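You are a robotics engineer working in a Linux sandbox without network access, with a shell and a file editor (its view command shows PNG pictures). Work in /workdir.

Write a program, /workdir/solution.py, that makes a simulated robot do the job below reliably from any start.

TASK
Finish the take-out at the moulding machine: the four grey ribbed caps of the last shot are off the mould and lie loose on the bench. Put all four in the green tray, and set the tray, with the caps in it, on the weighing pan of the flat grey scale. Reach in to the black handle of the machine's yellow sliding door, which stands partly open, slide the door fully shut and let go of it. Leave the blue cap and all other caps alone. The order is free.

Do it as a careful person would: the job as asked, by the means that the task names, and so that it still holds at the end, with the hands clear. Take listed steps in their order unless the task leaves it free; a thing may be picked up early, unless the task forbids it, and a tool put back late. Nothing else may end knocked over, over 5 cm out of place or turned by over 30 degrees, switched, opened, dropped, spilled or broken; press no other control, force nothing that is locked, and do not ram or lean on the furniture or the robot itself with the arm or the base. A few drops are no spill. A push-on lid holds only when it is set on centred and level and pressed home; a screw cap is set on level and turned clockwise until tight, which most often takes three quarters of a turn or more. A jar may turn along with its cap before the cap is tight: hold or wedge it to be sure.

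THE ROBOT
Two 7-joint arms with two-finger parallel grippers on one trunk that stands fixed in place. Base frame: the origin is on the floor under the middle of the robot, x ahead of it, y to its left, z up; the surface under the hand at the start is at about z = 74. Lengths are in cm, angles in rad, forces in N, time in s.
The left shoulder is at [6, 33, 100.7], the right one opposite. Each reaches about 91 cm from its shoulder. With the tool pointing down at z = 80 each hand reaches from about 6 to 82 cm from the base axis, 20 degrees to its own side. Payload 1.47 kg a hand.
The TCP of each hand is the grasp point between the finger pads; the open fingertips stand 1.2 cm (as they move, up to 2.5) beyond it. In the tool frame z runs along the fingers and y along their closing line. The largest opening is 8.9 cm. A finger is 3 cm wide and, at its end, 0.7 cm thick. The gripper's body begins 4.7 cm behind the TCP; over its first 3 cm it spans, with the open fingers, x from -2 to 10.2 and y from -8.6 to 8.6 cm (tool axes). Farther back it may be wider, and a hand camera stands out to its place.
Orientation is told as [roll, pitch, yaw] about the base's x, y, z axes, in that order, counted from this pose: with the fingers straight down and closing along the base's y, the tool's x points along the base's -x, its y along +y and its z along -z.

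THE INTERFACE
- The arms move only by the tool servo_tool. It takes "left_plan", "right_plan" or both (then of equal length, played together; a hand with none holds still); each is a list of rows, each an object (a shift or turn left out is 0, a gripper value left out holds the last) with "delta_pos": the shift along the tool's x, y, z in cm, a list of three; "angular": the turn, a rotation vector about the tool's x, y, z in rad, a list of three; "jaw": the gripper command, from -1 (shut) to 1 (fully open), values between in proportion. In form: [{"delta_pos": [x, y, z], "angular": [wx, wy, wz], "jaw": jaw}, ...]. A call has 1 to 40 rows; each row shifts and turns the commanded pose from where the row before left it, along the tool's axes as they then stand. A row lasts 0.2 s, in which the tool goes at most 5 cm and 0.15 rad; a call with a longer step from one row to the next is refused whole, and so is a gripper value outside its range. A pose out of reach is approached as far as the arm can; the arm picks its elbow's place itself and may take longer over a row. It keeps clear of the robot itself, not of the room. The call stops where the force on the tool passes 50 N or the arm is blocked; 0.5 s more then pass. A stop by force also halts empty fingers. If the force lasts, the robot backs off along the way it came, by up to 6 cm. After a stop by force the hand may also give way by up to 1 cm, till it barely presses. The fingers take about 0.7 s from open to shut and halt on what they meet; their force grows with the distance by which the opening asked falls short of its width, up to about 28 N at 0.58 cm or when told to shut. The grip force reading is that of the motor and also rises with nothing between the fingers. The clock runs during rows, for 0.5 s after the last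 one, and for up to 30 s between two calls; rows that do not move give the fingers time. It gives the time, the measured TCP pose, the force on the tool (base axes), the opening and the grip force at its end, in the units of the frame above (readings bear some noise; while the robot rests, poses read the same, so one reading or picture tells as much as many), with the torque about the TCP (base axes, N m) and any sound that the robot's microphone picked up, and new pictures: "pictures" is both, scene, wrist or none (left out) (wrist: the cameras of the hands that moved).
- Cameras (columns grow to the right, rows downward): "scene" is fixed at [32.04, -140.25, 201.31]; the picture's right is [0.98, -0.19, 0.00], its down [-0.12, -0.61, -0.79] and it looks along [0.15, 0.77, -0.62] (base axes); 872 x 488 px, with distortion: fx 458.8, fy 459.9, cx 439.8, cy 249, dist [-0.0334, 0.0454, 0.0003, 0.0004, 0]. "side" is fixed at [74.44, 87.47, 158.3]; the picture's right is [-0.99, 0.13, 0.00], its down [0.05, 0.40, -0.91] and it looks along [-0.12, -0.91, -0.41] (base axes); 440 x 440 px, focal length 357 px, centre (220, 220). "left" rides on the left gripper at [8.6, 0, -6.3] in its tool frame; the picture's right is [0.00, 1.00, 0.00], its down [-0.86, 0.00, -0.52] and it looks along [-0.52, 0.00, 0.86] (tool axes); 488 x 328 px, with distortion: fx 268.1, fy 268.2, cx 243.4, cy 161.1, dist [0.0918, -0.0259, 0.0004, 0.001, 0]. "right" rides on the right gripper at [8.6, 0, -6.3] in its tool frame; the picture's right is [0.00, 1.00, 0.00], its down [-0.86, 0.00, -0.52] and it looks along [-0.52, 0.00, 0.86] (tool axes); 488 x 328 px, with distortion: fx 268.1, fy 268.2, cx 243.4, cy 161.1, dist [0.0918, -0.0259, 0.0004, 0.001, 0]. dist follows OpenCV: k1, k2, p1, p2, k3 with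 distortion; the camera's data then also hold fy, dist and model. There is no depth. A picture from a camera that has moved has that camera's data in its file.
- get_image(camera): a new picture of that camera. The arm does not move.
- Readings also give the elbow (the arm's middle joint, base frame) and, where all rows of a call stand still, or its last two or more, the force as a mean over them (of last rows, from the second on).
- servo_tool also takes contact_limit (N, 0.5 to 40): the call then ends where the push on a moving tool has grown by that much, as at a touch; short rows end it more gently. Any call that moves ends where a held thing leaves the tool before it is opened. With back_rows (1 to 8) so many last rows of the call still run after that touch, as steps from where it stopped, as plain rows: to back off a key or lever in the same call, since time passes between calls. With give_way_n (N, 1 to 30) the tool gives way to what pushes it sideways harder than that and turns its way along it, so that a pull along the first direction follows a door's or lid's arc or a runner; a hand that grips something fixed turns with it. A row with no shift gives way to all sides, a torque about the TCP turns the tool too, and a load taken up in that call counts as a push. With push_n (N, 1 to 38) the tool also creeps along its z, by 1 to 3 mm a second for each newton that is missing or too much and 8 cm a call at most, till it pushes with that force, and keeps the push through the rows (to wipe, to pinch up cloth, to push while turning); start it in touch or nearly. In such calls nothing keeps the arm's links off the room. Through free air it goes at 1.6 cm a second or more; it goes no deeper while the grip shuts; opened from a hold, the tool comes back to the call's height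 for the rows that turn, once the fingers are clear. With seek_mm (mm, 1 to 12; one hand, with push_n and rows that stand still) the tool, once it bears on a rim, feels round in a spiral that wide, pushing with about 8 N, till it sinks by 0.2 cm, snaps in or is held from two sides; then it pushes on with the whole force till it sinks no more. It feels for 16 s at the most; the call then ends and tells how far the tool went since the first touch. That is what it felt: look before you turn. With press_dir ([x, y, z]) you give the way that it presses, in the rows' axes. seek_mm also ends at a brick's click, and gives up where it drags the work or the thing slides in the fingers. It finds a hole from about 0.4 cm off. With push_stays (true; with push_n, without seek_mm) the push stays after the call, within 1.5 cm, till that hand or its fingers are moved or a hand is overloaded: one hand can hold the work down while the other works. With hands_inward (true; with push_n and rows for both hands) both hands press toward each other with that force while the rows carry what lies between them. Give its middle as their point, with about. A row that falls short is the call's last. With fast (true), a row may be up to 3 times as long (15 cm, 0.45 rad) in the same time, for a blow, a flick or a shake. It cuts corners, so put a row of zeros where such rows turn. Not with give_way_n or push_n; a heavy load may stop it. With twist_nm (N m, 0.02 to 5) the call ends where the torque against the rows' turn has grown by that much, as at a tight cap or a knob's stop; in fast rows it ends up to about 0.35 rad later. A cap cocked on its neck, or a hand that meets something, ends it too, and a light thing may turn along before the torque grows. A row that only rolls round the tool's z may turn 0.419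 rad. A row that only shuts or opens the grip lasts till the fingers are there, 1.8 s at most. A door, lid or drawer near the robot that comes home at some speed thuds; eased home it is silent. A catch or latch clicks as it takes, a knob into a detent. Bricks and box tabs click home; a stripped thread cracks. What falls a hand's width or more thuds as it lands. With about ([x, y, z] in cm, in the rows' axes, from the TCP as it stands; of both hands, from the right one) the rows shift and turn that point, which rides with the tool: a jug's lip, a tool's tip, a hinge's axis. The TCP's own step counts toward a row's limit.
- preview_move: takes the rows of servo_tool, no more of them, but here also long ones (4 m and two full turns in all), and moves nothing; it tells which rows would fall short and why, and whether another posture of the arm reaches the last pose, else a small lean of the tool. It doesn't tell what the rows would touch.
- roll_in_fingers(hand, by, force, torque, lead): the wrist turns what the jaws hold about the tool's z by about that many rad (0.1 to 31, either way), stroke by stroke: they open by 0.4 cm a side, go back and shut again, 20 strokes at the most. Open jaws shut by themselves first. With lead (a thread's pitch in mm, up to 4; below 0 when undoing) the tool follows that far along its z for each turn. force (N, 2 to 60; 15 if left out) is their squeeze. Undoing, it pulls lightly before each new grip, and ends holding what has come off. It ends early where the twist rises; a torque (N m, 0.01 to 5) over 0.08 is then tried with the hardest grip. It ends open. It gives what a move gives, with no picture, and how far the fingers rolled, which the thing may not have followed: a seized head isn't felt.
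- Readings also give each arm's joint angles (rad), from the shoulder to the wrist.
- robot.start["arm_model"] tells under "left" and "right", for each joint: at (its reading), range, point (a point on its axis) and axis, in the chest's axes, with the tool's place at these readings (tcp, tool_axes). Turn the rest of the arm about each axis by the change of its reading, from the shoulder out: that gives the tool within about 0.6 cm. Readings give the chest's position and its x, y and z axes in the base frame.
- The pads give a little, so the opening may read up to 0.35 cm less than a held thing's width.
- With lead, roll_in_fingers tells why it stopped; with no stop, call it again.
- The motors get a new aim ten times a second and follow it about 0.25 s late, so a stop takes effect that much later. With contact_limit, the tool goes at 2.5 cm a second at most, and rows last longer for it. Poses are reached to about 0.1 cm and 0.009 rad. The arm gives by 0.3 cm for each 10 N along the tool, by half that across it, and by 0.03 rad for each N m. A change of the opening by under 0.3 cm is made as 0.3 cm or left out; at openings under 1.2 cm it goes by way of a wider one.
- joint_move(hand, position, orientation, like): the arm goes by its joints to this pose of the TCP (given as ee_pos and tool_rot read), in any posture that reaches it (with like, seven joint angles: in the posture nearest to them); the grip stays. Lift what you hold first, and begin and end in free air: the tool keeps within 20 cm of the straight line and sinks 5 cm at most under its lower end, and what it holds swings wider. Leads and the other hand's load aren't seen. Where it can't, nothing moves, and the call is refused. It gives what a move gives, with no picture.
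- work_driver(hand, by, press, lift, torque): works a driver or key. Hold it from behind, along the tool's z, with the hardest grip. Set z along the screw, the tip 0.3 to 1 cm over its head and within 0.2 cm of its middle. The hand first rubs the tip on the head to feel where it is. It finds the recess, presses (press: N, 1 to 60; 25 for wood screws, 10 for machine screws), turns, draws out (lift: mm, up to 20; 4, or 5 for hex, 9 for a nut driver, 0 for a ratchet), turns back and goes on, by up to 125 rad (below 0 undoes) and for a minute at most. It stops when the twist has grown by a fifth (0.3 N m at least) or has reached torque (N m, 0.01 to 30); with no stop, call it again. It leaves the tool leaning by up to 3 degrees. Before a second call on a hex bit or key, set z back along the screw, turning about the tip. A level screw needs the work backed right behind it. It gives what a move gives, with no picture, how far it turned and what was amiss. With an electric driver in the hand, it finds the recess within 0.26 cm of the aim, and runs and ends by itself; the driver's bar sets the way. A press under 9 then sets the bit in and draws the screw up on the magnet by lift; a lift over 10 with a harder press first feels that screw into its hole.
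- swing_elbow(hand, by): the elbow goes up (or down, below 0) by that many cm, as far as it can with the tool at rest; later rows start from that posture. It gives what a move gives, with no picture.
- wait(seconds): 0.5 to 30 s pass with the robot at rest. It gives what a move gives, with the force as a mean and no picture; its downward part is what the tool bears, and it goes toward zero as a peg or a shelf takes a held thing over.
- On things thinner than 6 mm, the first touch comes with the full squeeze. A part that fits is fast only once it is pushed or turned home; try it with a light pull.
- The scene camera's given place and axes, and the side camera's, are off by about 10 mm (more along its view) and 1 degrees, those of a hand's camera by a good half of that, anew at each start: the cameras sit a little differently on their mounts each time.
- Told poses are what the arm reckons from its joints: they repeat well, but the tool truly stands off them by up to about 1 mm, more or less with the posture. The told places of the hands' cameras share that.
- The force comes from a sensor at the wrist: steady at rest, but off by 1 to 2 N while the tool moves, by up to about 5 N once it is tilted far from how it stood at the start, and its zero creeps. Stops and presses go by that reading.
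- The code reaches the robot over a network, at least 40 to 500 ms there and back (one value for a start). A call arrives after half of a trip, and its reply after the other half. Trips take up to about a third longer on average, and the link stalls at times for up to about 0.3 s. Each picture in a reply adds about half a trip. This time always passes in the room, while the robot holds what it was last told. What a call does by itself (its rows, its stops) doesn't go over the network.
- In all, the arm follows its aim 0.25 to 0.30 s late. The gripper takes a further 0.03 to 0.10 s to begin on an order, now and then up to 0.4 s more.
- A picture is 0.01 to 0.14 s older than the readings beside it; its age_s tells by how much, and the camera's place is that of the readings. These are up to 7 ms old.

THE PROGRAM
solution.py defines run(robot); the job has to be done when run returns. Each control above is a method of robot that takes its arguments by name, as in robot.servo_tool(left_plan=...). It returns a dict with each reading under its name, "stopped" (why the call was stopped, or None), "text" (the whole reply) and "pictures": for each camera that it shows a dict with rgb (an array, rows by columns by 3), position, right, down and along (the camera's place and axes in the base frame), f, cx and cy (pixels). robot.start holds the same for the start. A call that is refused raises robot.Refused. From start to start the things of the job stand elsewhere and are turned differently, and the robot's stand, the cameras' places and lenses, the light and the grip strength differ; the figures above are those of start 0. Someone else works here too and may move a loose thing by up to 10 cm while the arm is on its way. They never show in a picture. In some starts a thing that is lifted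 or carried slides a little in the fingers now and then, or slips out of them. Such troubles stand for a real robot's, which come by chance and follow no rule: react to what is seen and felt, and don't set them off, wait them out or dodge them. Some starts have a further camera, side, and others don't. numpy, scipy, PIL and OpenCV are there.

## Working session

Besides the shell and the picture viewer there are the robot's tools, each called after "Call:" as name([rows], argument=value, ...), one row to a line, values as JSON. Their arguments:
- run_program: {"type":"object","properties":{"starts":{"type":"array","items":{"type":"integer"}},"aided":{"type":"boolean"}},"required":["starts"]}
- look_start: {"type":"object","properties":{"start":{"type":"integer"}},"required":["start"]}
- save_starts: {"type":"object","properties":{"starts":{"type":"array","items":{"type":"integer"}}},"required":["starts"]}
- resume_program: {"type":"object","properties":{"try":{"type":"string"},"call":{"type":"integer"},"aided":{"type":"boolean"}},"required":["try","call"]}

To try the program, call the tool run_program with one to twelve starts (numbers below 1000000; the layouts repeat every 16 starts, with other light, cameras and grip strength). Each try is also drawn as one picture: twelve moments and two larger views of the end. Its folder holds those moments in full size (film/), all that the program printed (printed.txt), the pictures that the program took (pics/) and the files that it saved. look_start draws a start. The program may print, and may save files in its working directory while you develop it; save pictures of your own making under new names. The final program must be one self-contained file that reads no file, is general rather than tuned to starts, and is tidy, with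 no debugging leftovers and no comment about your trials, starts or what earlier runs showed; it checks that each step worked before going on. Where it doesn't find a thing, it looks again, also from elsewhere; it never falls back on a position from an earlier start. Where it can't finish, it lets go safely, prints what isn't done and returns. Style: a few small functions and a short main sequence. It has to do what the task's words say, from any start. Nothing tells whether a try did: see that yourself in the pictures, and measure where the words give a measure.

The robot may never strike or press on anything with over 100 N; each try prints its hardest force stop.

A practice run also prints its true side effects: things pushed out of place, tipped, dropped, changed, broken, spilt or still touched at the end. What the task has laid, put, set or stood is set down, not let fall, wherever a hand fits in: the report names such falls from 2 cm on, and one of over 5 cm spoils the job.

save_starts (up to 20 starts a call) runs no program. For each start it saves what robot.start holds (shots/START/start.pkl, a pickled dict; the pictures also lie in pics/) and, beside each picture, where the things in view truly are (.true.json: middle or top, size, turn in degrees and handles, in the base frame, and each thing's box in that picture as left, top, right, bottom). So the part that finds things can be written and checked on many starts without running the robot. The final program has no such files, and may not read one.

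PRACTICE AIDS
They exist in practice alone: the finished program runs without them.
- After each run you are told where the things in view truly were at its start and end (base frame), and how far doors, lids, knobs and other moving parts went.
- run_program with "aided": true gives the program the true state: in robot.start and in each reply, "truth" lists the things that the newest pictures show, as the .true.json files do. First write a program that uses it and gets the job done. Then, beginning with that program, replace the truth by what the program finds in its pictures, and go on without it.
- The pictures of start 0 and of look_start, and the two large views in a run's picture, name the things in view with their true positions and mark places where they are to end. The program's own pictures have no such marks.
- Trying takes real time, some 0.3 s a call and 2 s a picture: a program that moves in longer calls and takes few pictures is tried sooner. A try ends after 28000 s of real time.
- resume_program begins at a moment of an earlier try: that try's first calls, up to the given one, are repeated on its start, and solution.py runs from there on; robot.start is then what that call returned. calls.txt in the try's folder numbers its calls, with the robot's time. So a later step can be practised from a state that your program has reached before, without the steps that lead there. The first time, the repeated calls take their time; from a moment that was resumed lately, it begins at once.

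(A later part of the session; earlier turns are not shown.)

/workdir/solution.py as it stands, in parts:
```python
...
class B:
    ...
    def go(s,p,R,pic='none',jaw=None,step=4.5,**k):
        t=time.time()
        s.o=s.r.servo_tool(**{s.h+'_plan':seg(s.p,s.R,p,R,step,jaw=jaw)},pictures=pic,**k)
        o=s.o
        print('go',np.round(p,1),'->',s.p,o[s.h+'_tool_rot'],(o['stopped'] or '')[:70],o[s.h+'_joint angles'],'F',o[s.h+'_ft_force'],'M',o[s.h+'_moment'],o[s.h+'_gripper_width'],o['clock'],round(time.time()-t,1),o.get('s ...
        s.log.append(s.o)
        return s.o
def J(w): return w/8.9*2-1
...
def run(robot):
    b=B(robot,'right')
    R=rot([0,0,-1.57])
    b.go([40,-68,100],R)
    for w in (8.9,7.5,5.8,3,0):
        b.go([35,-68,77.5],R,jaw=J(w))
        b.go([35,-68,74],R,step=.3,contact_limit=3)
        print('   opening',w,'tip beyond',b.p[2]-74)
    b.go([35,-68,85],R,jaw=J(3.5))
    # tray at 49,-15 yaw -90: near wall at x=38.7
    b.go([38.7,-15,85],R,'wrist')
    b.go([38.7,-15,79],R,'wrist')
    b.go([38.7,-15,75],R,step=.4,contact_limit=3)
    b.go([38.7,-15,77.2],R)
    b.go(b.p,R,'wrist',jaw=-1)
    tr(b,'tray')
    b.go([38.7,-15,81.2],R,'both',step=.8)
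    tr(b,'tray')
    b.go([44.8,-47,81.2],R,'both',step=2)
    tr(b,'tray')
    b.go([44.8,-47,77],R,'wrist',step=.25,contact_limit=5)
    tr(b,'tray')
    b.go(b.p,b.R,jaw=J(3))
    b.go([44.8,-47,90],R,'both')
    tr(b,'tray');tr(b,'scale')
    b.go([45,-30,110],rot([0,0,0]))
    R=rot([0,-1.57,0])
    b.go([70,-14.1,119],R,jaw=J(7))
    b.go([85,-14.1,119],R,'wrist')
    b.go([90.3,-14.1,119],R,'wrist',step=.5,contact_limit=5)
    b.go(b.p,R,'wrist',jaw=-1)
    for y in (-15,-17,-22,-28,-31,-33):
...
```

```bash
cd /workdir; grep -v '^left_\|^chest' $(ls -d runs/* | tail -1)/printed.txt | cut -c1-330
```

```text
go [ 40 -68 100] -> [ 40.01 -68.01 100.07] [0.002, 0.005, -1.567]  [1.007, -0.649, -1.475, 1.852, -0.649, 1.403, -1.894] F [0.2, -0.3, 0.2] M [0.04, -0.02, 0.01] 8.88 3.3 4.1 
go [ 35.  -68.   77.5] -> [ 35.07 -68.1   77.5 ] [0.002, -0.003, -1.569]  [1.063, -0.81, -1.901, 2.22, -1.038, 0.922, -1.745] F [-0.2, 0.2, -0.3] M [-0.01, -0.05, 0.02] 8.88 5.3 2.4 
go [ 35 -68  74] -> [ 34.9  -68.09  75.3 ] [0.002, -0.005, -1.571] stopped in row 9 (right hand): the force on the tool changed by as muc [1.1, -0.84, -1.963, 2.22, -1.094, 0.887, -1.716] F [0.3, -0.2, 0.7] M [0.03, 0.01, 0.0] 8.88 7.9 4.2 
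   opening 8.9 tip beyond 1.2999999999999972
go [ 35.  -68.   77.5] -> [ 35.06 -67.91  77.52] [0.0, 0.005, -1.571]  [1.063, -0.815, -1.897, 2.218, -1.031, 0.929, -1.747] F [0.0, 0.0, -0.2] M [0.02, -0.01, 0.01] 7.48 9.4 1.9 
go [ 35 -68  74] -> [ 35.06 -68.02  75.82] [0.0, -0.001, -1.571] stopped in row 8 (right hand): the force on the tool changed by as muc [1.096, -0.836, -1.948, 2.217, -1.08, 0.901, -1.721] F [0.0, 0.0, 0.5] M [0.0, 0.01, 0.01] 7.48 11.8 3.0 
   opening 7.5 tip beyond 1.8199999999999932
go [ 35.  -68.   77.5] -> [ 34.97 -68.01  77.48] [0.0, -0.001, -1.571]  [1.059, -0.813, -1.897, 2.222, -1.04, 0.925, -1.742] F [0.0, -0.1, 0.0] M [0.02, -0.03, -0.01] 5.8 13.4 2.6 
go [ 35 -68  74] -> [ 34.92 -68.02  76.23] [0.0, -0.001, -1.571] stopped in row 6 (right hand): the force on the tool changed by as muc [1.082, -0.831, -1.934, 2.22, -1.072, 0.908, -1.726] F [-0.4, 0.1, 0.4] M [0.0, -0.01, 0.01] 5.8 15.4 2.5 
   opening 5.8 tip beyond 2.230000000000004
go [ 35.  -68.   77.5] -> [ 35.05 -67.98  77.47] [0.0, -0.001, -1.571]  [1.061, -0.815, -1.895, 2.222, -1.04, 0.927, -1.74] F [0.1, 0.0, -0.3] M [0.0, 0.01, 0.0] 3.0 16.9 2.0 
go [ 35 -68  74] -> [ 35.08 -67.95  76.57] [0.0, -0.001, -1.571] stopped in row 5 (right hand): the force on the tool changed by as muc [1.079, -0.827, -1.922, 2.22, -1.063, 0.915, -1.728] F [0.0, -0.2, 0.2] M [0.01, -0.01, 0.0] 3.0 18.7 3.0 
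   opening 3 tip beyond 2.569999999999993
go [ 35.  -68.   77.5] -> [ 34.93 -68.05  77.42] [0.0, -0.001, -1.571]  [1.058, -0.815, -1.895, 2.222, -1.044, 0.927, -1.742] F [-0.1, 0.2, -0.2] M [-0.02, -0.03, 0.0] 0.0 19.7 1.4 
go [ 35 -68  74] -> [ 34.96 -68.03  76.52] [0.0, -0.001, -1.571] stopped in row 6 (right hand): the force on the tool changed by as muc [1.077, -0.831, -1.923, 2.218, -1.066, 0.915, -1.73] F [-0.1, -0.1, 0.2] M [0.01, 0.01, 0.0] 0.0 21.5 2.6 
   opening 0 tip beyond 2.519999999999996
go [ 35 -68  85] -> [ 35.08 -68.06  85.03] [0.0, 0.0, -1.571]  [0.92, -0.738, -1.669, 2.197, -0.874, 1.063, -1.827] F [-0.3, -0.2, -0.2] M [0.03, -0.06, 0.0] 3.48 22.7 1.5 
go [ 38.7 -15.   85. ] -> [ 38.65 -15.07  85.1 ] [-0.002, 0.002, -1.571]  [1.403, -0.216, -0.911, 2.552, -0.251, 0.74, -0.88] F [-0.1, 0.1, -0.3] M [-0.02, -0.03, 0.02] 3.48 26.7 6.3 
go [ 38.7 -15.   79. ] -> [ 38.64 -14.93  78.98] [-0.002, 0.002, -1.569]  [1.48, 0.063, -0.962, 2.597, 0.11, 0.513, -1.148] F [0.0, -0.1, -0.3] M [0.02, 0.0, 0.01] 3.48 28.9 4.2 
go [ 38.7 -15.   75. ] -> [ 38.67 -14.94  78.28] [-0.002, 0.002, -1.571] stopped in row 4 (right hand): the force on the tool changed by as muc [1.531, 0.11, -1.0, 2.595, 0.202, 0.496, -1.216] F [-0.1, -0.2, 0.3] M [0.0, 0.0, 0.01] 3.48 30.6 2.9 
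go [ 38.7 -15.   77.2] -> [ 38.69 -14.99  77.21] [0.002, -0.002, -1.571]  [1.496, 0.164, -0.948, 2.595, 0.295, 0.466, -1.283] F [0.1, 0.0, -0.3] M [0.0, 0.0, -0.01] 3.48 31.7 1.7 
go [ 38.7 -15.   77.2] -> [ 38.66 -15.    77.21] [0.002, -0.002, -1.569]  [1.496, 0.162, -0.949, 2.597, 0.293, 0.464, -1.281] F [0.0, 0.5, -0.3] M [-0.21, -0.02, 0.04] 0.28 33.3 3.9 
     TRUTH {'name': 'green cap tray', 'centre': [49.0, -15.0, 75.8], 'size': [29.0, 21.0, 3.5], 'yaw': -90.0, 'tilt': 0, 'foot_top_z': [74.0, 77.5]}
go [ 38.7 -15.   81.2] -> [ 38.68 -14.97  81.18] [-0.002, -0.002, -1.569]  [1.546, -0.058, -1.051, 2.583, -0.091, 0.592, -1.0] F [0.0, -0.1, -2.0] M [0.01, 0.19, 0.0] 0.28 35.2 6.3 
     TRUTH {'name': 'green cap tray', 'centre': [49.0, -15.0, 79.6], 'size': [29.0, 21.0, 3.5], 'yaw': -90.0, 'tilt': 1, 'foot_top_z': [77.7, 81.5]}
go [ 44.8 -47.   81.2] -> [ 40.55 -24.4   81.17] [0.0, 0.002, -1.567] stopped in row 6 (right hand): the held thing left the tool; the comma [1.339, -0.182, -1.129, 2.639, -0.288, 0.599, -1.119] F [-0.1, 0.3, -0.1] M [-0.05, -0.02, 0.0] 0.0 37.1 5.8 
     TRUTH {'name': 'green cap tray', 'centre': [49.8, -19.9, 75.7], 'size': [29.0, 21.0, 3.5], 'yaw': -89.0, 'tilt': 0, 'foot_top_z': [74.0, 77.5]}
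Traceback (most recent call last):
  File "solution.py", line 52, in run
    b.go([44.8,-47,77],R,'wrist',step=.25,contact_limit=5)
    ~~~~^^^^^^^^^^^^^^^^^^^^^^^^^^^^^^^^^^^^^^^^^^^^^^^^^^
  File "solution.py", line 23, in go
    s.o=s.r.servo_tool(**{s.h+'_plan':seg(s.p,s.R,p,R,step,jaw=jaw)},pictures=pic,**k)
        ~~~~~~~~~~~~~~^^^^^^^^^^^^^^^^^^^^^^^^^^^^^^^^^^^^^^^^^^^^^^^^^^^^^^^^^^^^^^^^
Refused: the rows must be a list of 1 to 40 entries
```

View /workdir/runs/005_start2/film.png

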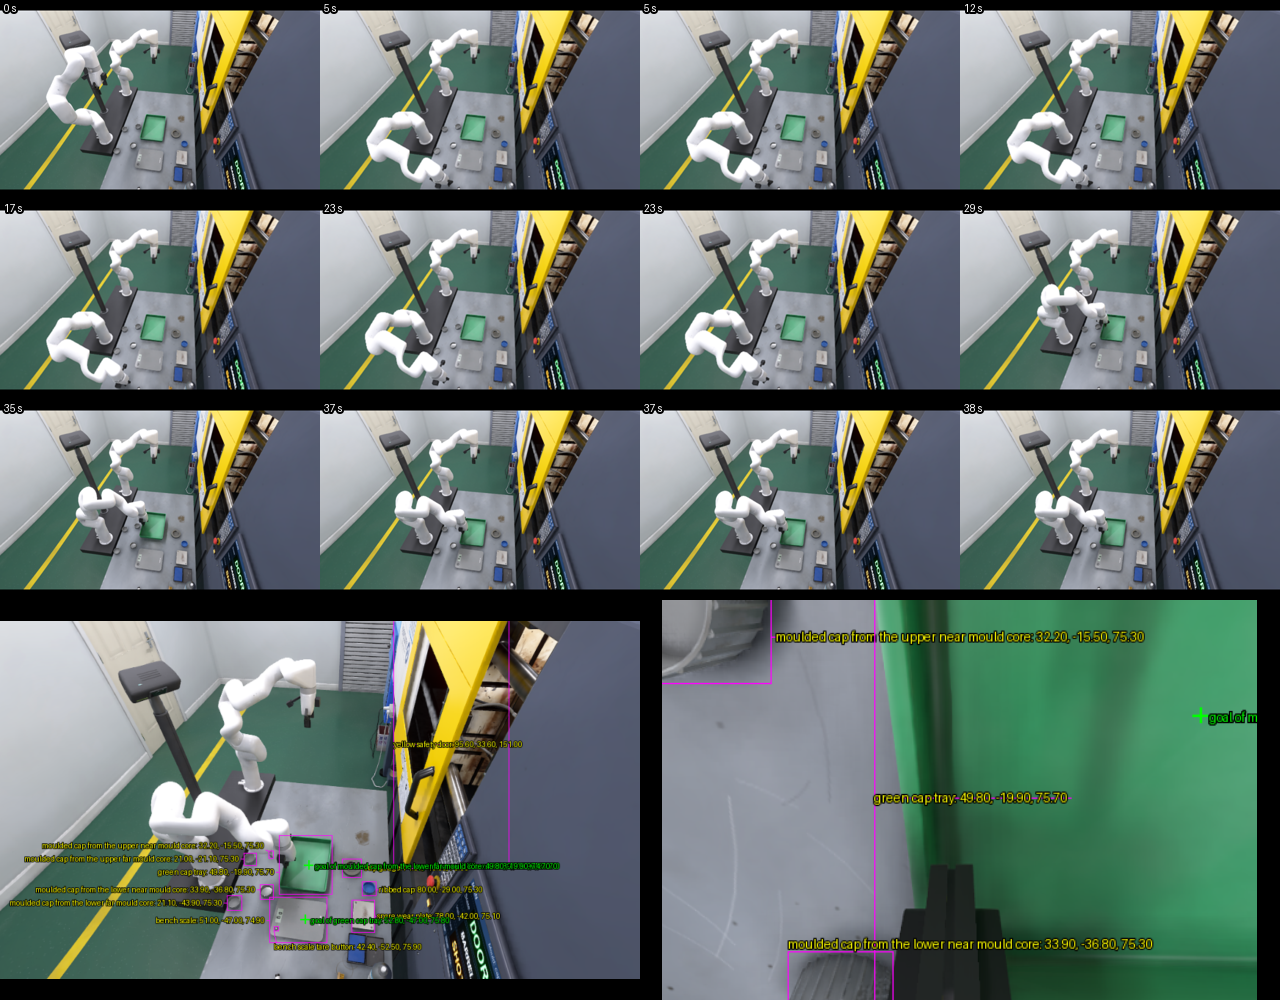

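```bash
cd /workdir; cat > dev/mont.py <<'E'
import cv2,numpy as np,glob,sys
def mont(ims,cols,out,scale=1):
    h=max(i.shape[0] for i in ims); w=max(i.shape[1] for i in ims)
    ims=[cv2.copyMakeBorder(i if i.ndim==3 else cv2.cvtColor(i,cv2.COLOR_GRAY2BGR),0,h-i.shape[0],0,w-i.shape[1],cv2.BORDER_CONSTANT) for i in ims]
    while len(ims)%cols: ims.append(np.zeros_like(ims[0]))
    m=np.vstack([np.hstack(ims[j:j+cols]) for j in range(0,len(ims),cols)])
    cv2.imwrite(out,cv2.resize(m,None,fx=scale,fy=scale,interpolation=cv2.INTER_AREA if scale<1 else cv2.INTER_CUBIC))
if __name__=='__main__':
    cols=int(sys.argv[1]); scale=float(sys.argv[2]); fs=sys.argv[3:]
    ims=[]
    for f in fs:
        i=cv2.imread(f); cv2.putText(i,f.split('/')[-1][:-4],(3,14),0,.5,(0,255,255),1); ims.append(i)
    mont(ims,cols,'/workdir/dev/z1.png',scale)
E
python3 dev/mont.py 3 1 $(ls runs/005_start2/pics/*_right.png | tail -5)
```

```text
(no output)
```

View /workdir/dev/z1.png

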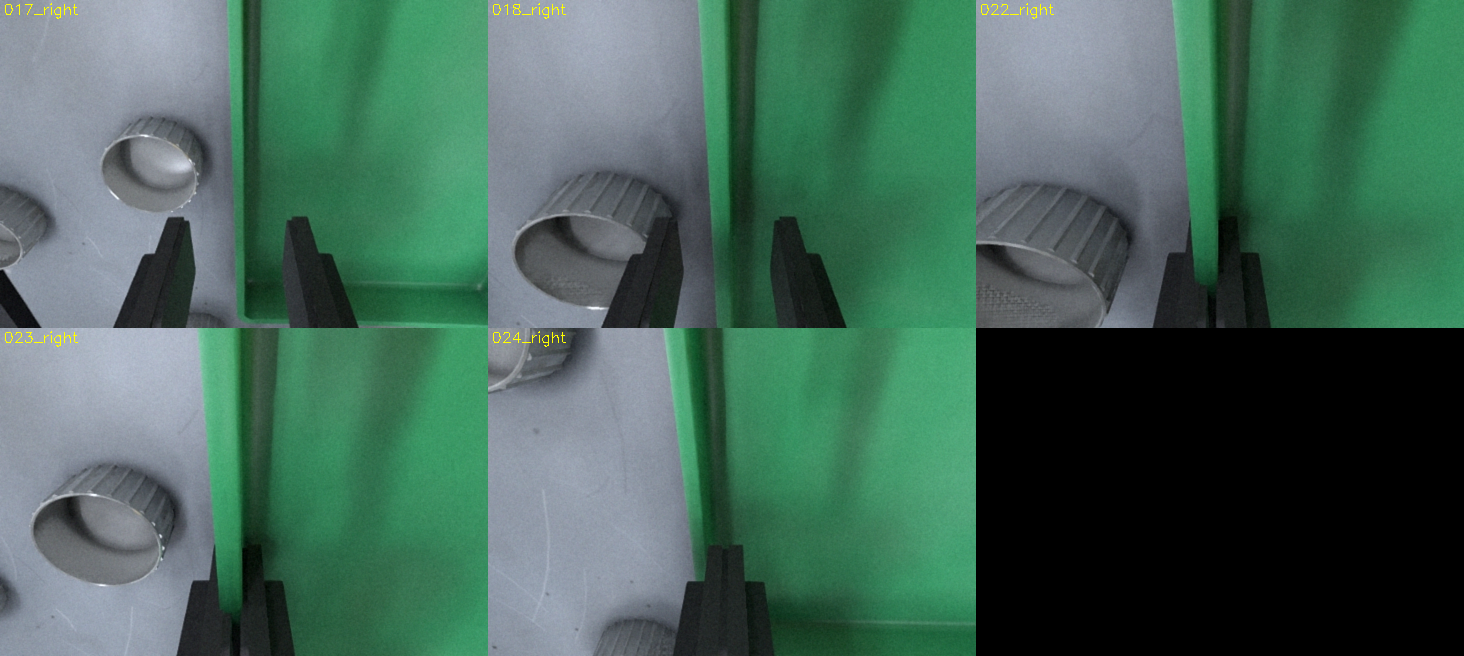

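```bash
cd /workdir; python3 - <<'E'
s=open('solution.py').read()
a=s.index("    b.go([40,-68,100],R)"); b=s.index("    # tray at")
s=s[:a]+"    b.go([38.7,-15,100],R,jaw=J(2.4))\n"+s[b:]
s=s.replace("""    b.go([38.7,-15,85],R,'wrist')
    b.go([38.7,-15,79],R,'wrist')
    b.go([38.7,-15,75],R,step=.4,contact_limit=3)
""","""    b.go([38.7,-15,80.5],R)
    b.go([38.7,-15,75],R,step=.4,contact_limit=3)
""")
s=s.replace("    b.go([44.8,-47,77],R,'wrist',step=.25,contact_limit=5)","    if not b.o['stopped']: b.go([44.8,-47,77],R,'wrist',step=.25,contact_limit=5)").replace("b.go([44.8,-47,90],R,'both')","b.go(b.p+[0,0,12],R,'both')")
open('solution.py','w').write(s)
E
```

```text
(no output)
```

Call:
run_program(starts=[18,34], aided=true)

```text
start 18: the program ran to its end; ended at 53 s after 25 calls; force stops 1, the hardest at 50 N; side effects: none; picture: runs/006_start18/film.png
truly, at the start (base frame, cm): moulded cap from the upper near mould core middle [33.2, -16.1, 75.3], turned 78.0 degrees; green cap tray middle [49.0, -15.0, 75.7], turned -90.0 degrees; moulded cap from the upper far mould core middle [21.0, -21.1, 75.3], turned -145.0 degrees; moulded cap from the lower near mould core middle [33.9, -36.8, 75.3], turned -90.0 degrees; moulded cap from the lower far mould core middle [21.1, -43.9, 75.3], turned 121.0 degrees; bench scale pan top [52.8, -47.0, 75.8], turned -90.0 degrees; yellow safety door middle [95.6, 33.6, 151.0], slid to 20.0 (shut 0.0, open 82.0)
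truly, at the end (base frame, cm): moulded cap from the upper near mould core middle [33.2, -16.1, 75.3], turned 78.0 degrees; green cap tray middle [55.3, -46.9, 77.5], turned -90.0 degrees; moulded cap from the upper far mould core middle [21.0, -21.1, 75.3], turned -145.0 degrees; moulded cap from the lower near mould core middle [33.9, -36.8, 75.3], turned -90.0 degrees; moulded cap from the lower far mould core middle [21.1, -43.9, 75.3], turned 121.0 degrees; bench scale pan top [52.8, -47.0, 75.8], turned -90.0 degrees; yellow safety door middle [95.6, 13.6, 151.0], slid to -0.0 (shut 0.0, open 82.0); emergency stop button middle [93.1, -49.6, 121.0], slid to 0.0 (shut 0.0, open 0.6); cycle start key middle [94.8, -46.4, 124.5], slid to -0.0 (shut 0.0, open 0.2); power off button middle [94.5, -47.1, 112.6], slid to -0.0 (shut 0.0, open 0.3); semi-auto key middle [94.8, -46.4, 126.6], slid to -0.0 (shut 0.0, open 0.2); mould open key middle [94.8, -46.4, 128.6], slid to -0.0 (shut 0.0, open 0.2); manual mode key middle [94.8, -48.5, 126.6], slid to -0.0 (shut 0.0, open 0.2); nozzle in key middle [94.8, -46.4, 130.6], slid to -0.0 (shut 0.0, open 0.2); cycle stop key middle [94.8, -50.7, 124.5], slid to -0.0 (shut 0.0, open 0.2); mould close key middle [94.8, -48.5, 128.6], slid to -0.0 (shut 0.0, open 0.2)
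truly, parts that move: yellow safety door slides from 0 (shut) to 820 (open) mm: 200 at the start, -0 to 200 on the way, -0 at the end; left bench drawer slides from 0 (shut) to 360 (open) mm: 0 at the start, 0 to 0 on the way, 0 at the end; bench scale tare button slides from 0 (shut) to 2 (open) mm: -0 at the start, -0 to -0 on the way, -0 at the end; right bench drawer slides from 0 (shut) to 360 (open) mm: 0 at the start, 0 to 0 on the way, 0 at the end; cycle start key slides from 0 (shut) to 2 (open) mm: -0 at the start, -0 to -0 on the way, -0 at the end; semi-auto key slides from 0 (shut) to 2 (open) mm: -0 at the start, -0 to -0 on the way, -0 at the end; power off button slides from 0 (shut) to 3 (open) mm: -0 at the start, -0 to -0 on the way, -0 at the end; mould open key slides from 0 (shut) to 2 (open) mm: -0 at the start, -0 to -0 on the way, -0 at the end
-1.564, -0.037]  [-0.258, 0.867, 0.389, 0.754, -2.396, 0.009, -1.038] F [14.0, 11.0, -1.3] M [0.12, 0.26, -0.36] 3.64 43.8 2.7 
     TRUTH {'name': 'yellow safety door', 'centre': [95.6, 14.6, 151.0], 'handles': [[90.3, -33.2, 122.2]], 'moves': 'slides', 'axis': [0.0, 1.0, 0.0], 'now': 0.94, 'shut_open': [0.0, 82.0]}
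go [ 90.3 -36.  119. ] -> [ 90.21 -34.17 118.91] [0.043, -1.562, -0.024]  [-0.276, 0.902, 0.403, 0.693, -2.405, -0.047, -1.049] F [4.9, 26.8, -4.3] M [-0.19, 0.07, -0.36] 3.64 46.4 8.2 
     TRUTH {'name': 'yellow safety door', 'centre': [95.6, 13.6, 151.0], 'handles': [[90.3, -34.2, 122.2]], 'moves': 'slides', 'axis': [0.0, 1.0, 0.0], 'now': -0.0, 'shut_open': [0.0, 82.0]}
clock: 46.4
left_ee_pos: [43.35, 33.09, 122.92]
left_tool_rot: [-0.004, 0.002, -0.003]
left_ft_force: [-0.2, -0.1, -0.1]
left_moment: [0.01, -0.02, 0.0]
left_gripper_width: 8.88
left_grip_force: 0.0
left_joint angles: [-1.459, -0.51, 0.922, 1.459, 0.438, 1.976, 2.714]
left_elbow: [8.91, 21.09, 127.8]
right_ee_pos: [90.21, -34.17, 118.91]
right_tool_rot: [0.043, -1.562, -0.024]
right_ft_force: [4.9, 26.8, -4.3]
right_moment: [-0.19, 0.07, -0.36]
right_gripper_width: 3.64
right_grip_force: 22.2
right_joint angles: [-0.276, 0.902, 0.403, 0.693, -2.405, -0.047, -1.049]
right_elbow: [31.61, -38.09, 115.0]
right joints allow a turn about the tool's z of: [6.109, -2.618]
chest position: [0.02, 0.08, 100.68]
chest axes: [[1.0, 0.0, -0.0004], [0.0, 1.0, -0.0008], [0.0004, 0.0008, 1.0]]
heard: click
go [ 90.2 -34.2 118.9] -> [ 90.21 -34.16 118.91] [0.052, -1.562, -0.033]  [-0.271, 0.906, 0.396, 0.688, -2.398, -0.049, -1.051] F [-1.0, 2.2, 0.6] M [0.05, 0.12, -0.24] 6.01 48.7 3.2 
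go [ 75.  -34.2 119. ] -> [ 88.27 -35.31 119.15] [-2.854, -1.561, 2.843] stopped in row 2 (right hand): the force on the tool passed its limit  [-0.403, 0.771, 0.578, 0.942, -2.71, 0.091, -0.824] F [-2.3, 2.8, 1.1] M [0.1, 0.03, -0.16] 6.03 49.8 3.6 
     TRUTH {'name': 'yellow safety door', 'centre': [95.6, 13.6, 151.0], 'handles': [[90.3, -34.2, 122.2]], 'moves': 'slides', 'axis': [0.0, 1.0, 0.0], 'now': -0.0, 'shut_open': [0.0, 82.0]}
go [ 55.  -35.3 119. ] -> [ 55.03 -35.21 118.75] [0.007, -1.038, -0.009]  [-1.086, -0.387, 0.609, 1.941, -2.187, -0.691, -0.89] F [-0.7, 1.3, 0.1] M [-0.06, -0.03, -0.09] 6.01 52.6 6.5 
     TRUTH {'name': 'yellow safety door', 'centre': [95.6, 13.6, 151.0], 'handles': [[90.3, -34.2, 122.2]], 'moves': 'slides', 'axis': [0.0, 1.0, 0.0], 'now': -0.0, 'shut_open': [0.0, 82.0]}

start 34: the program ran to its end; ended at 53 s after 25 calls; force stops 0; side effects: none; picture: runs/006_start34/film.png
truly, at the start (base frame, cm): moulded cap from the upper near mould core middle [33.2, -16.1, 75.3], turned 78.0 degrees; green cap tray middle [49.0, -15.0, 75.7], turned -90.0 degrees; moulded cap from the upper far mould core middle [21.0, -21.1, 75.3], turned -145.0 degrees; moulded cap from the lower near mould core middle [33.9, -36.8, 75.3], turned -90.0 degrees; moulded cap from the lower far mould core middle [21.1, -43.9, 75.3], turned 121.0 degrees; bench scale pan top [52.8, -47.0, 75.8], turned -90.0 degrees; yellow safety door middle [95.6, 33.6, 151.0], slid to 20.0 (shut 0.0, open 82.0)
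truly, at the end (base frame, cm): moulded cap from the upper near mould core middle [33.2, -16.1, 75.3], turned 78.0 degrees; green cap tray middle [55.2, -47.0, 77.5], turned -90.0 degrees; moulded cap from the upper far mould core middle [21.0, -21.1, 75.3], turned -145.0 degrees; moulded cap from the lower near mould core middle [33.9, -36.8, 75.3], turned -90.0 degrees; moulded cap from the lower far mould core middle [21.1, -43.9, 75.3], turned 121.0 degrees; bench scale pan top [52.8, -47.0, 75.8], turned -90.0 degrees; yellow safety door middle [95.6, 13.6, 151.0], slid to -0.0 (shut 0.0, open 82.0); emergency stop button middle [93.1, -49.7, 121.0], slid to 0.0 (shut 0.0, open 0.6); cycle start key middle [94.8, -46.4, 124.5], slid to -0.0 (shut 0.0, open 0.2); power off button middle [94.5, -47.2, 112.6], slid to -0.0 (shut 0.0, open 0.3); semi-auto key middle [94.8, -46.4, 126.6], slid to -0.0 (shut 0.0, open 0.2); mould open key middle [94.8, -46.4, 128.6], slid to -0.0 (shut 0.0, open 0.2); manual mode key middle [94.8, -48.5, 126.6], slid to -0.0 (shut 0.0, open 0.2); nozzle in key middle [94.8, -46.4, 130.6], slid to -0.0 (shut 0.0, open 0.2); mould close key middle [94.8, -48.5, 128.6], slid to -0.0 (shut 0.0, open 0.2); cycle stop key middle [94.8, -50.7, 124.5], slid to -0.0 (shut 0.0, open 0.2)
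truly, parts that move: yellow safety door slides from 0 (shut) to 820 (open) mm: 200 at the start, -0 to 200.1 on the way, -0 at the end; left bench drawer slides from 0 (shut) to 360 (open) mm: 0 at the start, 0 to 0 on the way, 0 at the end; bench scale tare button slides from 0 (shut) to 2 (open) mm: -0 at the start, -0 to -0 on the way, -0 at the end; right bench drawer slides from 0 (shut) to 360 (open) mm: 0 at the start, 0 to 0 on the way, 0 at the end; cycle start key slides from 0 (shut) to 2 (open) mm: -0 at the start, -0 to -0 on the way, -0 at the end; semi-auto key slides from 0 (shut) to 2 (open) mm: -0 at the start, -0 to -0 on the way, -0 at the end; power off button slides from 0 (shut) to 3 (open) mm: -0 at the start, -0 to -0 on the way, -0 at the end; mould open key slides from 0 (shut) to 2 (open) mm: -0 at the start, -0 to -0 on the way, -0 at the end
, 'centre': [95.6, 14.3, 151.0], 'handles': [[90.3, -33.4, 122.2]], 'moves': 'slides', 'axis': [0.0, 1.0, 0.0], 'now': 0.73, 'shut_open': [0.0, 82.0]}
go [ 90.3 -36.  119. ] -> [ 90.28 -34.16 118.95] [-2.932, -1.571, 2.948] stopped in row 9 (right hand): the force on the tool changed by as muc [-0.26, 0.911, 0.389, 0.668, -2.464, -0.049, -0.981] F [-6.8, 2.3, -0.4] M [-0.19, 0.12, -0.21] 3.64 46.9 8.4 
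     TRUTH {'name': 'yellow safety door', 'centre': [95.6, 13.6, 151.0], 'handles': [[90.3, -34.2, 122.2]], 'moves': 'slides', 'axis': [0.0, 1.0, 0.0], 'now': -0.0, 'shut_open': [0.0, 82.0]}
clock: 46.9
left_ee_pos: [32.67, 33.07, 122.94]
left_tool_rot: [0.002, 0.002, 0.002]
left_ft_force: [0.1, 0.2, 0.1]
left_moment: [-0.03, 0.01, -0.01]
left_gripper_width: 8.87
left_grip_force: 0.2
left_joint angles: [-0.89, -0.651, 0.442, 1.738, 0.286, 1.99, 2.731]
left_elbow: [-0.99, 20.7, 126.91]
right_ee_pos: [90.28, -34.16, 118.95]
right_tool_rot: [-2.932, -1.571, 2.948]
right_ft_force: [-6.8, 2.3, -0.4]
right_moment: [-0.19, 0.12, -0.21]
right_gripper_width: 3.64
right_grip_force: 24.1
right_joint angles: [-0.26, 0.911, 0.389, 0.668, -2.464, -0.049, -0.981]
right_elbow: [31.79, -37.79, 114.79]
right joints allow a turn about the tool's z of: [6.109, -2.618]
chest position: [-0.01, 0.0, 100.69]
chest axes: [[1.0, -0.0001, 0.0001], [0.0001, 1.0, -0.0001], [-0.0001, 0.0001, 1.0]]
heard: click
stopped in row 9 (right hand): the force on the tool changed by as much as was asked; the commanded pose now lies on the row's line, as far along as the tool got
go [ 90.3 -34.2 119. ] -> [ 90.3  -34.29 118.94] [-2.979, -1.571, 2.995]  [-0.264, 0.915, 0.391, 0.665, -2.466, -0.052, -0.983] F [-0.3, 0.1, -0.3] M [0.01, -0.06, -0.02] 5.99 48.0 1.4 
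go [ 75.  -34.3 119. ] -> [ 74.95 -34.22 118.93] [-1.599, -1.571, 1.597]  [-0.944, 0.241, 0.995, 1.728, -3.019, 0.3, -0.321] F [-0.6, -0.9, -0.7] M [0.01, -0.12, 0.11] 5.99 49.5 4.2 
     TRUTH {'name': 'yellow safety door', 'centre': [95.6, 13.6, 151.0], 'handles': [[90.3, -34.2, 122.2]], 'moves': 'slides', 'axis': [0.0, 1.0, 0.0], 'now': -0.0, 'shut_open': [0.0, 82.0]}
go [ 55.  -34.2 119. ] -> [ 55.16 -34.27 119.03] [0.007, -1.03, -0.009]  [-2.178, 0.826, 2.375, 2.327, -1.211, 0.616, -2.327] F [-0.2, 0.2, -0.3] M [-0.01, -0.07, -0.02] 5.99 53.0 6.7 
     TRUTH {'name': 'yellow safety door', 'centre': [95.6, 13.6, 151.0], 'handles': [[90.3, -34.2, 122.2]], 'moves': 'slides', 'axis': [0.0, 1.0, 0.0], 'now': -0.0, 'shut_open': [0.0, 82.0]}
```

```bash
cd /workdir; d=$(ls -d runs/* | tail -2); set -- $d; grep -v '^left_\|^chest' $1/printed.txt | sed 's/\[[^]]*,[^]]*,[^]]*,[^]]*,[^]]*,[^]]*,[^]]*\] F/F/' | cut -c1-250; grep -c . $2/printed.txt;  grep 'left the\|tray' $2/printed.txt | cut -c1-200
```

```text
go [ 38.7 -15.  100. ] -> [ 38.66 -15.07 100.03] [-0.002, -0.003, -1.572]  F [0.5, 0.3, 0.2] M [-0.03, 0.07, 0.0] 2.37 3.0 3.9 
go [ 38.7 -15.   80.5] -> [ 38.81 -14.89  80.51] [0.0, -0.003, -1.571]  F [0.4, 0.1, 0.3] M [0.0, 0.06, 0.01] 2.37 4.6 2.2 
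go [ 38.7 -15.   75. ] -> [ 38.69 -15.02  76.85] [0.003, -0.002, -1.571] stopped in row 11 (right hand): the force on the tool changed by as mu F [-0.3, -0.3, 1.5] M [0.06, -0.03, 0.01] 2.37 7.4 3.4 
go [ 38.7 -15.   77.2] -> [ 38.66 -15.01  77.2 ] [0.0, 0.007, -1.571]  F [0.2, 0.1, -0.2] M [-0.01, 0.02, 0.0] 2.37 8.2 2.3 
go [ 38.7 -15.   77.2] -> [ 38.66 -15.    77.19] [0.002, 0.004, -1.57]  F [0.0, -0.1, 0.3] M [0.17, 0.0, 0.01] 0.28 9.0 3.4 
     TRUTH {'name': 'green cap tray', 'centre': [49.1, -15.0, 75.8], 'size': [29.0, 21.0, 3.5], 'yaw': -90.0, 'tilt': 0, 'foot_top_z': [74.0, 77.5]}
go [ 38.7 -15.   81.2] -> [ 38.74 -15.    81.25] [-0.003, -0.002, -1.571]  F [0.0, 0.2, -1.8] M [-0.03, 0.18, 0.01] 0.28 10.8 6.2 
     TRUTH {'name': 'green cap tray', 'centre': [49.1, -15.0, 79.6], 'size': [29.0, 21.0, 3.5], 'yaw': -90.0, 'tilt': 1, 'foot_top_z': [77.7, 81.6]}
go [ 44.8 -47.   81.2] -> [ 44.95 -46.91  81.27] [-0.002, -0.005, -1.569]  F [0.1, 0.2, -1.6] M [-0.02, 0.2, 0.01] 0.32 14.9 10.8 
     TRUTH {'name': 'green cap tray', 'centre': [55.3, -46.9, 79.7], 'size': [29.0, 21.0, 3.5], 'yaw': -90.0, 'tilt': 1, 'foot_top_z': [77.6, 81.7]}
go [ 44.8 -47.   77. ] -> [ 44.92 -46.95  79.06] [0.005, 0.002, -1.569] stopped in row 12 (right hand): the force on the tool changed by as mu F [0.0, 0.1, -1.2] M [0.0, 0.1, -0.01] 0.28 17.9 7.2 
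     TRUTH {'name': 'green cap tray', 'centre': [55.3, -46.9, 77.6], 'size': [29.0, 21.0, 3.5], 'yaw': -90.0, 'tilt': 0, 'foot_top_z': [75.8, 79.3]}
go [ 44.9 -47.   79.1] -> [ 44.94 -46.94  79.03] [0.007, 0.004, -1.567]  F [-0.2, 0.2, 0.3] M [-0.03, -0.03, 0.02] 3.0 19.0 1.9 
go [ 44.9 -46.9  91. ] -> [ 44.97 -46.93  91.05] [-0.001, -0.003, -1.567]  F [0.1, 0.9, 0.0] M [-0.14, 0.02, 0.0] 3.0 20.3 4.0 
     TRUTH {'name': 'green cap tray', 'centre': [55.3, -46.9, 77.5], 'size': [29.0, 21.0, 3.5], 'yaw': -90.0, 'tilt': 0, 'foot_top_z': [75.8, 79.3]}
     TRUTH {'name': 'bench scale pan', 'top': [52.8, -47.0, 75.8], 'size': [14.6, 14.0], 'yaw': -90.0}
     TRUTH {'name': 'bench scale tare button', 'centre': [42.4, -52.5, 75.9], 'handles': [[42.4, -52.5, 76.1]], 'moves': 'slides', 'axis': [0.0, 0.0, -1.0], 'now': -0.0, 'shut_open': [0.0, 0.2]}
     TRUTH {'name': 'bench scale', 'centre': [51.0, -47.0, 74.9], 'size': [17.0, 22.0, 1.8], 'yaw': -90.0, 'tilt': 0, 'foot_top_z': [74.0, 75.8]}
go [ 45 -30 110] -> [ 45.14 -30.02 109.96] [0.0, 0.005, -0.005]  F [0.3, -0.6, 0.0] M [0.04, 0.0, 0.01] 3.0 23.4 3.6 
go [ 70.  -14.1 119. ] -> [ 69.98 -14.   119.06] [1.451, -1.565, -1.445]  F [-1.0, 2.1, 0.8] M [0.06, 0.13, -0.21] 7.0 26.4 3.5 
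go [ 85.  -14.1 119. ] -> [ 84.95 -14.15 118.99] [-1.037, -1.569, 1.033]  F [-0.6, 1.7, 1.3] M [0.06, 0.21, -0.19] 7.0 27.9 4.0 
go [ 90.3 -14.1 119. ] -> [ 90.4  -14.1  118.94] [-1.525, -1.571, 1.52]  F [-1.0, 1.9, 0.5] M [0.05, 0.12, -0.19] 7.0 30.7 4.3 
go [ 90.4 -14.1 118.9] -> [ 90.41 -14.12 118.93] [-2.037, -1.571, 2.039]  F [-0.2, 0.2, 0.4] M [0.08, 0.12, -0.23] 3.64 32.1 3.0 
go [ 90.3 -15.  119. ] -> [ 90.4  -14.12 118.93] [-2.262, -1.571, 2.265]  F [10.6, 10.4, 2.3] M [-0.05, 0.18, -0.44] 3.64 33.1 2.8 
     TRUTH {'name': 'yellow safety door', 'centre': [95.6, 33.6, 151.0], 'handles': [[90.3, -14.1, 122.2]], 'moves': 'slides', 'axis': [0.0, 1.0, 0.0], 'now': 20.0, 'shut_open': [0.0, 82.0]}
go [ 90.3 -17.  119. ] -> [ 90.39 -16.94 118.91] [0.441, -1.571, -0.427]  F [14.9, 12.5, 2.5] M [0.07, -0.02, -0.25] 3.64 34.9 3.3 
     TRUTH {'name': 'yellow safety door', 'centre': [95.6, 30.8, 151.0], 'handles': [[90.3, -16.9, 122.2]], 'moves': 'slides', 'axis': [0.0, 1.0, 0.0], 'now': 17.2, 'shut_open': [0.0, 82.0]}
go [ 90.3 -22.  119. ] -> [ 90.33 -21.97 118.93] [0.008, -1.57, -0.008]  F [17.0, 11.4, 1.3] M [0.22, 0.15, -0.25] 3.64 37.5 4.5 
     TRUTH {'name': 'yellow safety door', 'centre': [95.6, 25.8, 151.0], 'handles': [[90.3, -22.0, 122.2]], 'moves': 'slides', 'axis': [0.0, 1.0, 0.0], 'now': 12.17, 'shut_open': [0.0, 82.0]}
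go [ 90.3 -28.  119. ] -> [ 90.27 -27.96 118.9 ] [0.044, -1.569, -0.044]  F [20.8, 10.9, 0.9] M [0.23, 0.23, -0.28] 3.64 40.5 6.5 
     TRUTH {'name': 'yellow safety door', 'centre': [95.6, 19.8, 151.0], 'handles': [[90.3, -28.0, 122.2]], 'moves': 'slides', 'axis': [0.0, 1.0, 0.0], 'now': 6.18, 'shut_open': [0.0, 82.0]}
go [ 90.3 -31.  119. ] -> [ 90.24 -30.68 118.9 ] [0.026, -1.564, -0.026]  F [15.4, 13.1, -0.5] M [0.15, 0.05, -0.38] 3.64 42.3 3.3 
     TRUTH {'name': 'yellow safety door', 'centre': [95.6, 17.1, 151.0], 'handles': [[90.3, -30.7, 122.2]], 'moves': 'slides', 'axis': [0.0, 1.0, 0.0], 'now': 3.48, 'shut_open': [0.0, 82.0]}
go [ 90.3 -33.  119. ] -> [ 90.23 -33.21 118.9 ] [0.035, -1.564, -0.037]  F [14.0, 11.0, -1.3] M [0.12, 0.26, -0.36] 3.64 43.8 2.7 
     TRUTH {'name': 'yellow safety door', 'centre': [95.6, 14.6, 151.0], 'handles': [[90.3, -33.2, 122.2]], 'moves': 'slides', 'axis': [0.0, 1.0, 0.0], 'now': 0.94, 'shut_open': [0.0, 82.0]}
go [ 90.3 -36.  119. ] -> [ 90.21 -34.17 118.91] [0.043, -1.562, -0.024]  F [4.9, 26.8, -4.3] M [-0.19, 0.07, -0.36] 3.64 46.4 8.2 
     TRUTH {'name': 'yellow safety door', 'centre': [95.6, 13.6, 151.0], 'handles': [[90.3, -34.2, 122.2]], 'moves': 'slides', 'axis': [0.0, 1.0, 0.0], 'now': -0.0, 'shut_open': [0.0, 82.0]}
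clock: 46.4
right_ee_pos: [90.21, -34.17, 118.91]
right_tool_rot: [0.043, -1.562, -0.024]
right_ft_force: [4.9, 26.8, -4.3]
right_moment: [-0.19, 0.07, -0.36]
right_gripper_width: 3.64
right_grip_force: 22.2
right_joint angles: [-0.276, 0.902, 0.403, 0.693, -2.405, -0.047, -1.049]
right_elbow: [31.61, -38.09, 115.0]
right joints allow a turn about the tool's z of: [6.109, -2.618]
heard: click
go [ 90.2 -34.2 118.9] -> [ 90.21 -34.16 118.91] [0.052, -1.562, -0.033]  F [-1.0, 2.2, 0.6] M [0.05, 0.12, -0.24] 6.01 48.7 3.2 
go [ 75.  -34.2 119. ] -> [ 88.27 -35.31 119.15] [-2.854, -1.561, 2.843] stopped in row 2 (right hand): the force on the tool passed its limit  F [-2.3, 2.8, 1.1] M [0.1, 0.03, -0.16] 6.03 49.8 3.6 
     TRUTH {'name': 'yellow safety door', 'centre': [95.6, 13.6, 151.0], 'handles': [[90.3, -34.2, 122.2]], 'moves': 'slides', 'axis': [0.0, 1.0, 0.0], 'now': -0.0, 'shut_open': [0.0, 82.0]}
go [ 55.  -35.3 119. ] -> [ 55.03 -35.21 118.75] [0.007, -1.038, -0.009]  F [-0.7, 1.3, 0.1] M [-0.06, -0.03, -0.09] 6.01 52.6 6.5 
     TRUTH {'name': 'yellow safety door', 'centre': [95.6, 13.6, 151.0], 'handles': [[90.3, -34.2, 122.2]], 'moves': 'slides', 'axis': [0.0, 1.0, 0.0], 'now': -0.0, 'shut_open': [0.0, 82.0]}
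64
     TRUTH {'name': 'green cap tray', 'centre': [49.0, -15.0, 75.7], 'size': [29.0, 21.0, 3.5], 'yaw': -90.0, 'tilt': 0, 'foot_top_z': [74.0, 77.5]}
     TRUTH {'name': 'green cap tray', 'centre': [49.1, -14.9, 79.7], 'size': [29.0, 21.0, 3.5], 'yaw': -90.0, 'tilt': 1, 'foot_top_z': [77.7, 81.6]}
     TRUTH {'name': 'green cap tray', 'centre': [55.0, -47.1, 79.6], 'size': [29.0, 21.0, 3.5], 'yaw': -90.0, 'tilt': 1, 'foot_top_z': [77.7, 81.5]}
     TRUTH {'name': 'green cap tray', 'centre': [55.1, -47.0, 77.6], 'size': [29.0, 21.0, 3.5], 'yaw': -90.0, 'tilt': 0, 'foot_top_z': [75.8, 79.3]}
     TRUTH {'name': 'green cap tray', 'centre': [55.2, -47.0, 77.5], 'size': [29.0, 21.0, 3.5], 'yaw': -90.0, 'tilt': 0, 'foot_top_z': [75.8, 79.3]}
```

```bash
cd /workdir; cat > solution.py <<'E'
import numpy as np, pickle, time
from scipy.spatial.transform import Rotation
DOWN=np.diag([-1.,1,-1]); PI=np.pi
def axes(yaw,lean): return Rotation.from_euler('yz',[lean,yaw]).as_matrix()@DOWN
LOG=[]; TRUTH={}
class Hand:
    def __init__(s,robot,name,side):
        s.robot,s.name,s.side=robot,name,side; s.shoulder=np.array([6,33*side,100.7]); s.take(robot.start)
    def take(s,r,tag=None):
        s.reply=r
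        s.axes=Rotation.from_euler('xyz',r[s.name+'_tool_rot']).as_matrix()@DOWN
        yaw=np.arctan2(-s.axes[0,1],s.axes[1,1])%(2*PI)
        s.pose=np.array([*r[s.name+'_ee_pos'],yaw,np.arctan2(-s.axes[2,0],-s.axes[2,2])*-1])
        s.width=r[s.name+'_gripper_width']
        for t in r.get('truth',[]): TRUTH[t['name']]=t
        print(s.name,np.round(s.pose,2),r[s.name+'_joint angles'],s.width,r['clock'],r['stopped'],round(time.time()%1000,1))
    def rows(s,path,step=4.5):
        rows=[]; last,A=s.pose,s.axes
        for goal in path:
            d=goal-last
            n=int(max(np.linalg.norm(d[:3])/step,np.linalg.norm(d[3:])/.12))+1
            for p in np.linspace(last,goal,n+1)[1:]:
                B=axes(*p[3:]); rows.append({'delta_pos':(A.T@(p-last)[:3]).tolist(),'angular':Rotation.from_matrix(A.T@B).as_rotvec().tolist()}); last,A=p,B
        return rows
    def can(s,path):
        r=s.robot.preview_move(**{s.name+'_plan':s.rows(path,12)[:40]}); return 'short' not in r['text']
    def move(s,*path,step=4.5,gap=None,**k):
        rows=s.rows([np.array(p,float) for p in path],step)
        if gap is not None: rows[0]['jaw']=gap/4.45-1
        for i in range(0,len(rows),40): s.take(s.robot.servo_tool(**{s.name+'_plan':rows[i:i+40]},**k))
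    def grip(s,gap): s.take(s.robot.servo_tool(**{s.name+'_plan':[{'jaw':gap/4.45-1}]}))
    def swing(s,p):
        p=np.array(p,float); az=np.arctan2(p[1]-s.shoulder[1],p[0]-s.shoulder[0])
        like=[-s.side*az,-.3,0,1.8,0,1.2-p[4],s.side*(p[3]-PI-az)]
        rpy=[0,p[4],p[3]]
        try: s.take(s.robot.joint_move(hand=s.name,position=p[:3].tolist(),orientation=rpy,like=like))
        except s.robot.Refused as e: print('REFUSED',p,e); s.move(p)
    def look(s,tag):
        r=s.robot.get_image(camera=s.name)
        for t in r.get('truth',[]): TRUTH[t['name']]=t
        LOG.append(dict(tag=tag,hand=s.name,pic=r['pictures'][s.name],pose=s.pose,axes=s.axes,width=s.width,truth=dict(TRUTH)))
        if len(LOG)==1: print(r.keys())
def above(x,y,z,yaw):
    return np.array([*(np.array([x,y,z])-axes(yaw,.545)@[8.6,0,-6.3]),yaw,.545])
def run(robot):
    H={n:Hand(robot,n,s) for n,s in (('left',1),('right',-1))}
    for h in H.values():
        h.swing(above(43,48*h.side,132,PI)); h.look('open'); h.grip(0); h.look('survey')
    for h in H.values():
        h.swing(above(43,14*h.side,132,PI)); h.look('survey'); h.grip(8.9); h.look('open'); h.swing(above(43,48*h.side,132,PI))
    door=TRUTH['yellow safety door']['handles'][0]
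    h=H['left' if door[1]>0 else 'right']
    t=TRUTH['green cap tray']['centre']; s=TRUTH['bench scale pan']['top']
    h.swing(above(t[0]-4,t[1],115,PI)); h.look('tray')
    for n,c in list(TRUTH.items()):
        if 'moulded cap' not in n: continue
        c=c['centre']
        az=np.arctan2(c[1]-h.shoulder[1],c[0]-6)
        for lean,dy in [(0,0),(-.25,0),(.25,2.2),(.25,-2.2)]:
            p=np.array([c[0],c[1],83,PI+az*.5+dy+np.random.uniform(-.5,.5),lean])
            if h.can([p,p-[0,0,6.3,0,0]]): break
        else: print('NOWAY',c); continue
        h.move(p,gap=8); h.look('cap')
        h.move(above(45,c[1]*.5+t[1]*.5,110,PI))
    h.swing(above(s[0]-6,s[1],108,PI)); h.look('scale')
    for y in (18,34):
        h.swing([50,h.side*y,135,PI,PI/2]); h.look('doorfar')
    for dy in (-6,6):
        h.move([68,door[1]+dy,129,PI,PI/2]); h.look('doornear')
    print('can',h.can([np.array([78,door[1],120,PI,PI/2]),np.array([90.3,door[1],120,PI,PI/2]),np.array([90.3,door[1]-23,120,PI,PI/2])]))
    pickle.dump(LOG,open('log.pkl','wb'))
E
```

```text
(no output)
```

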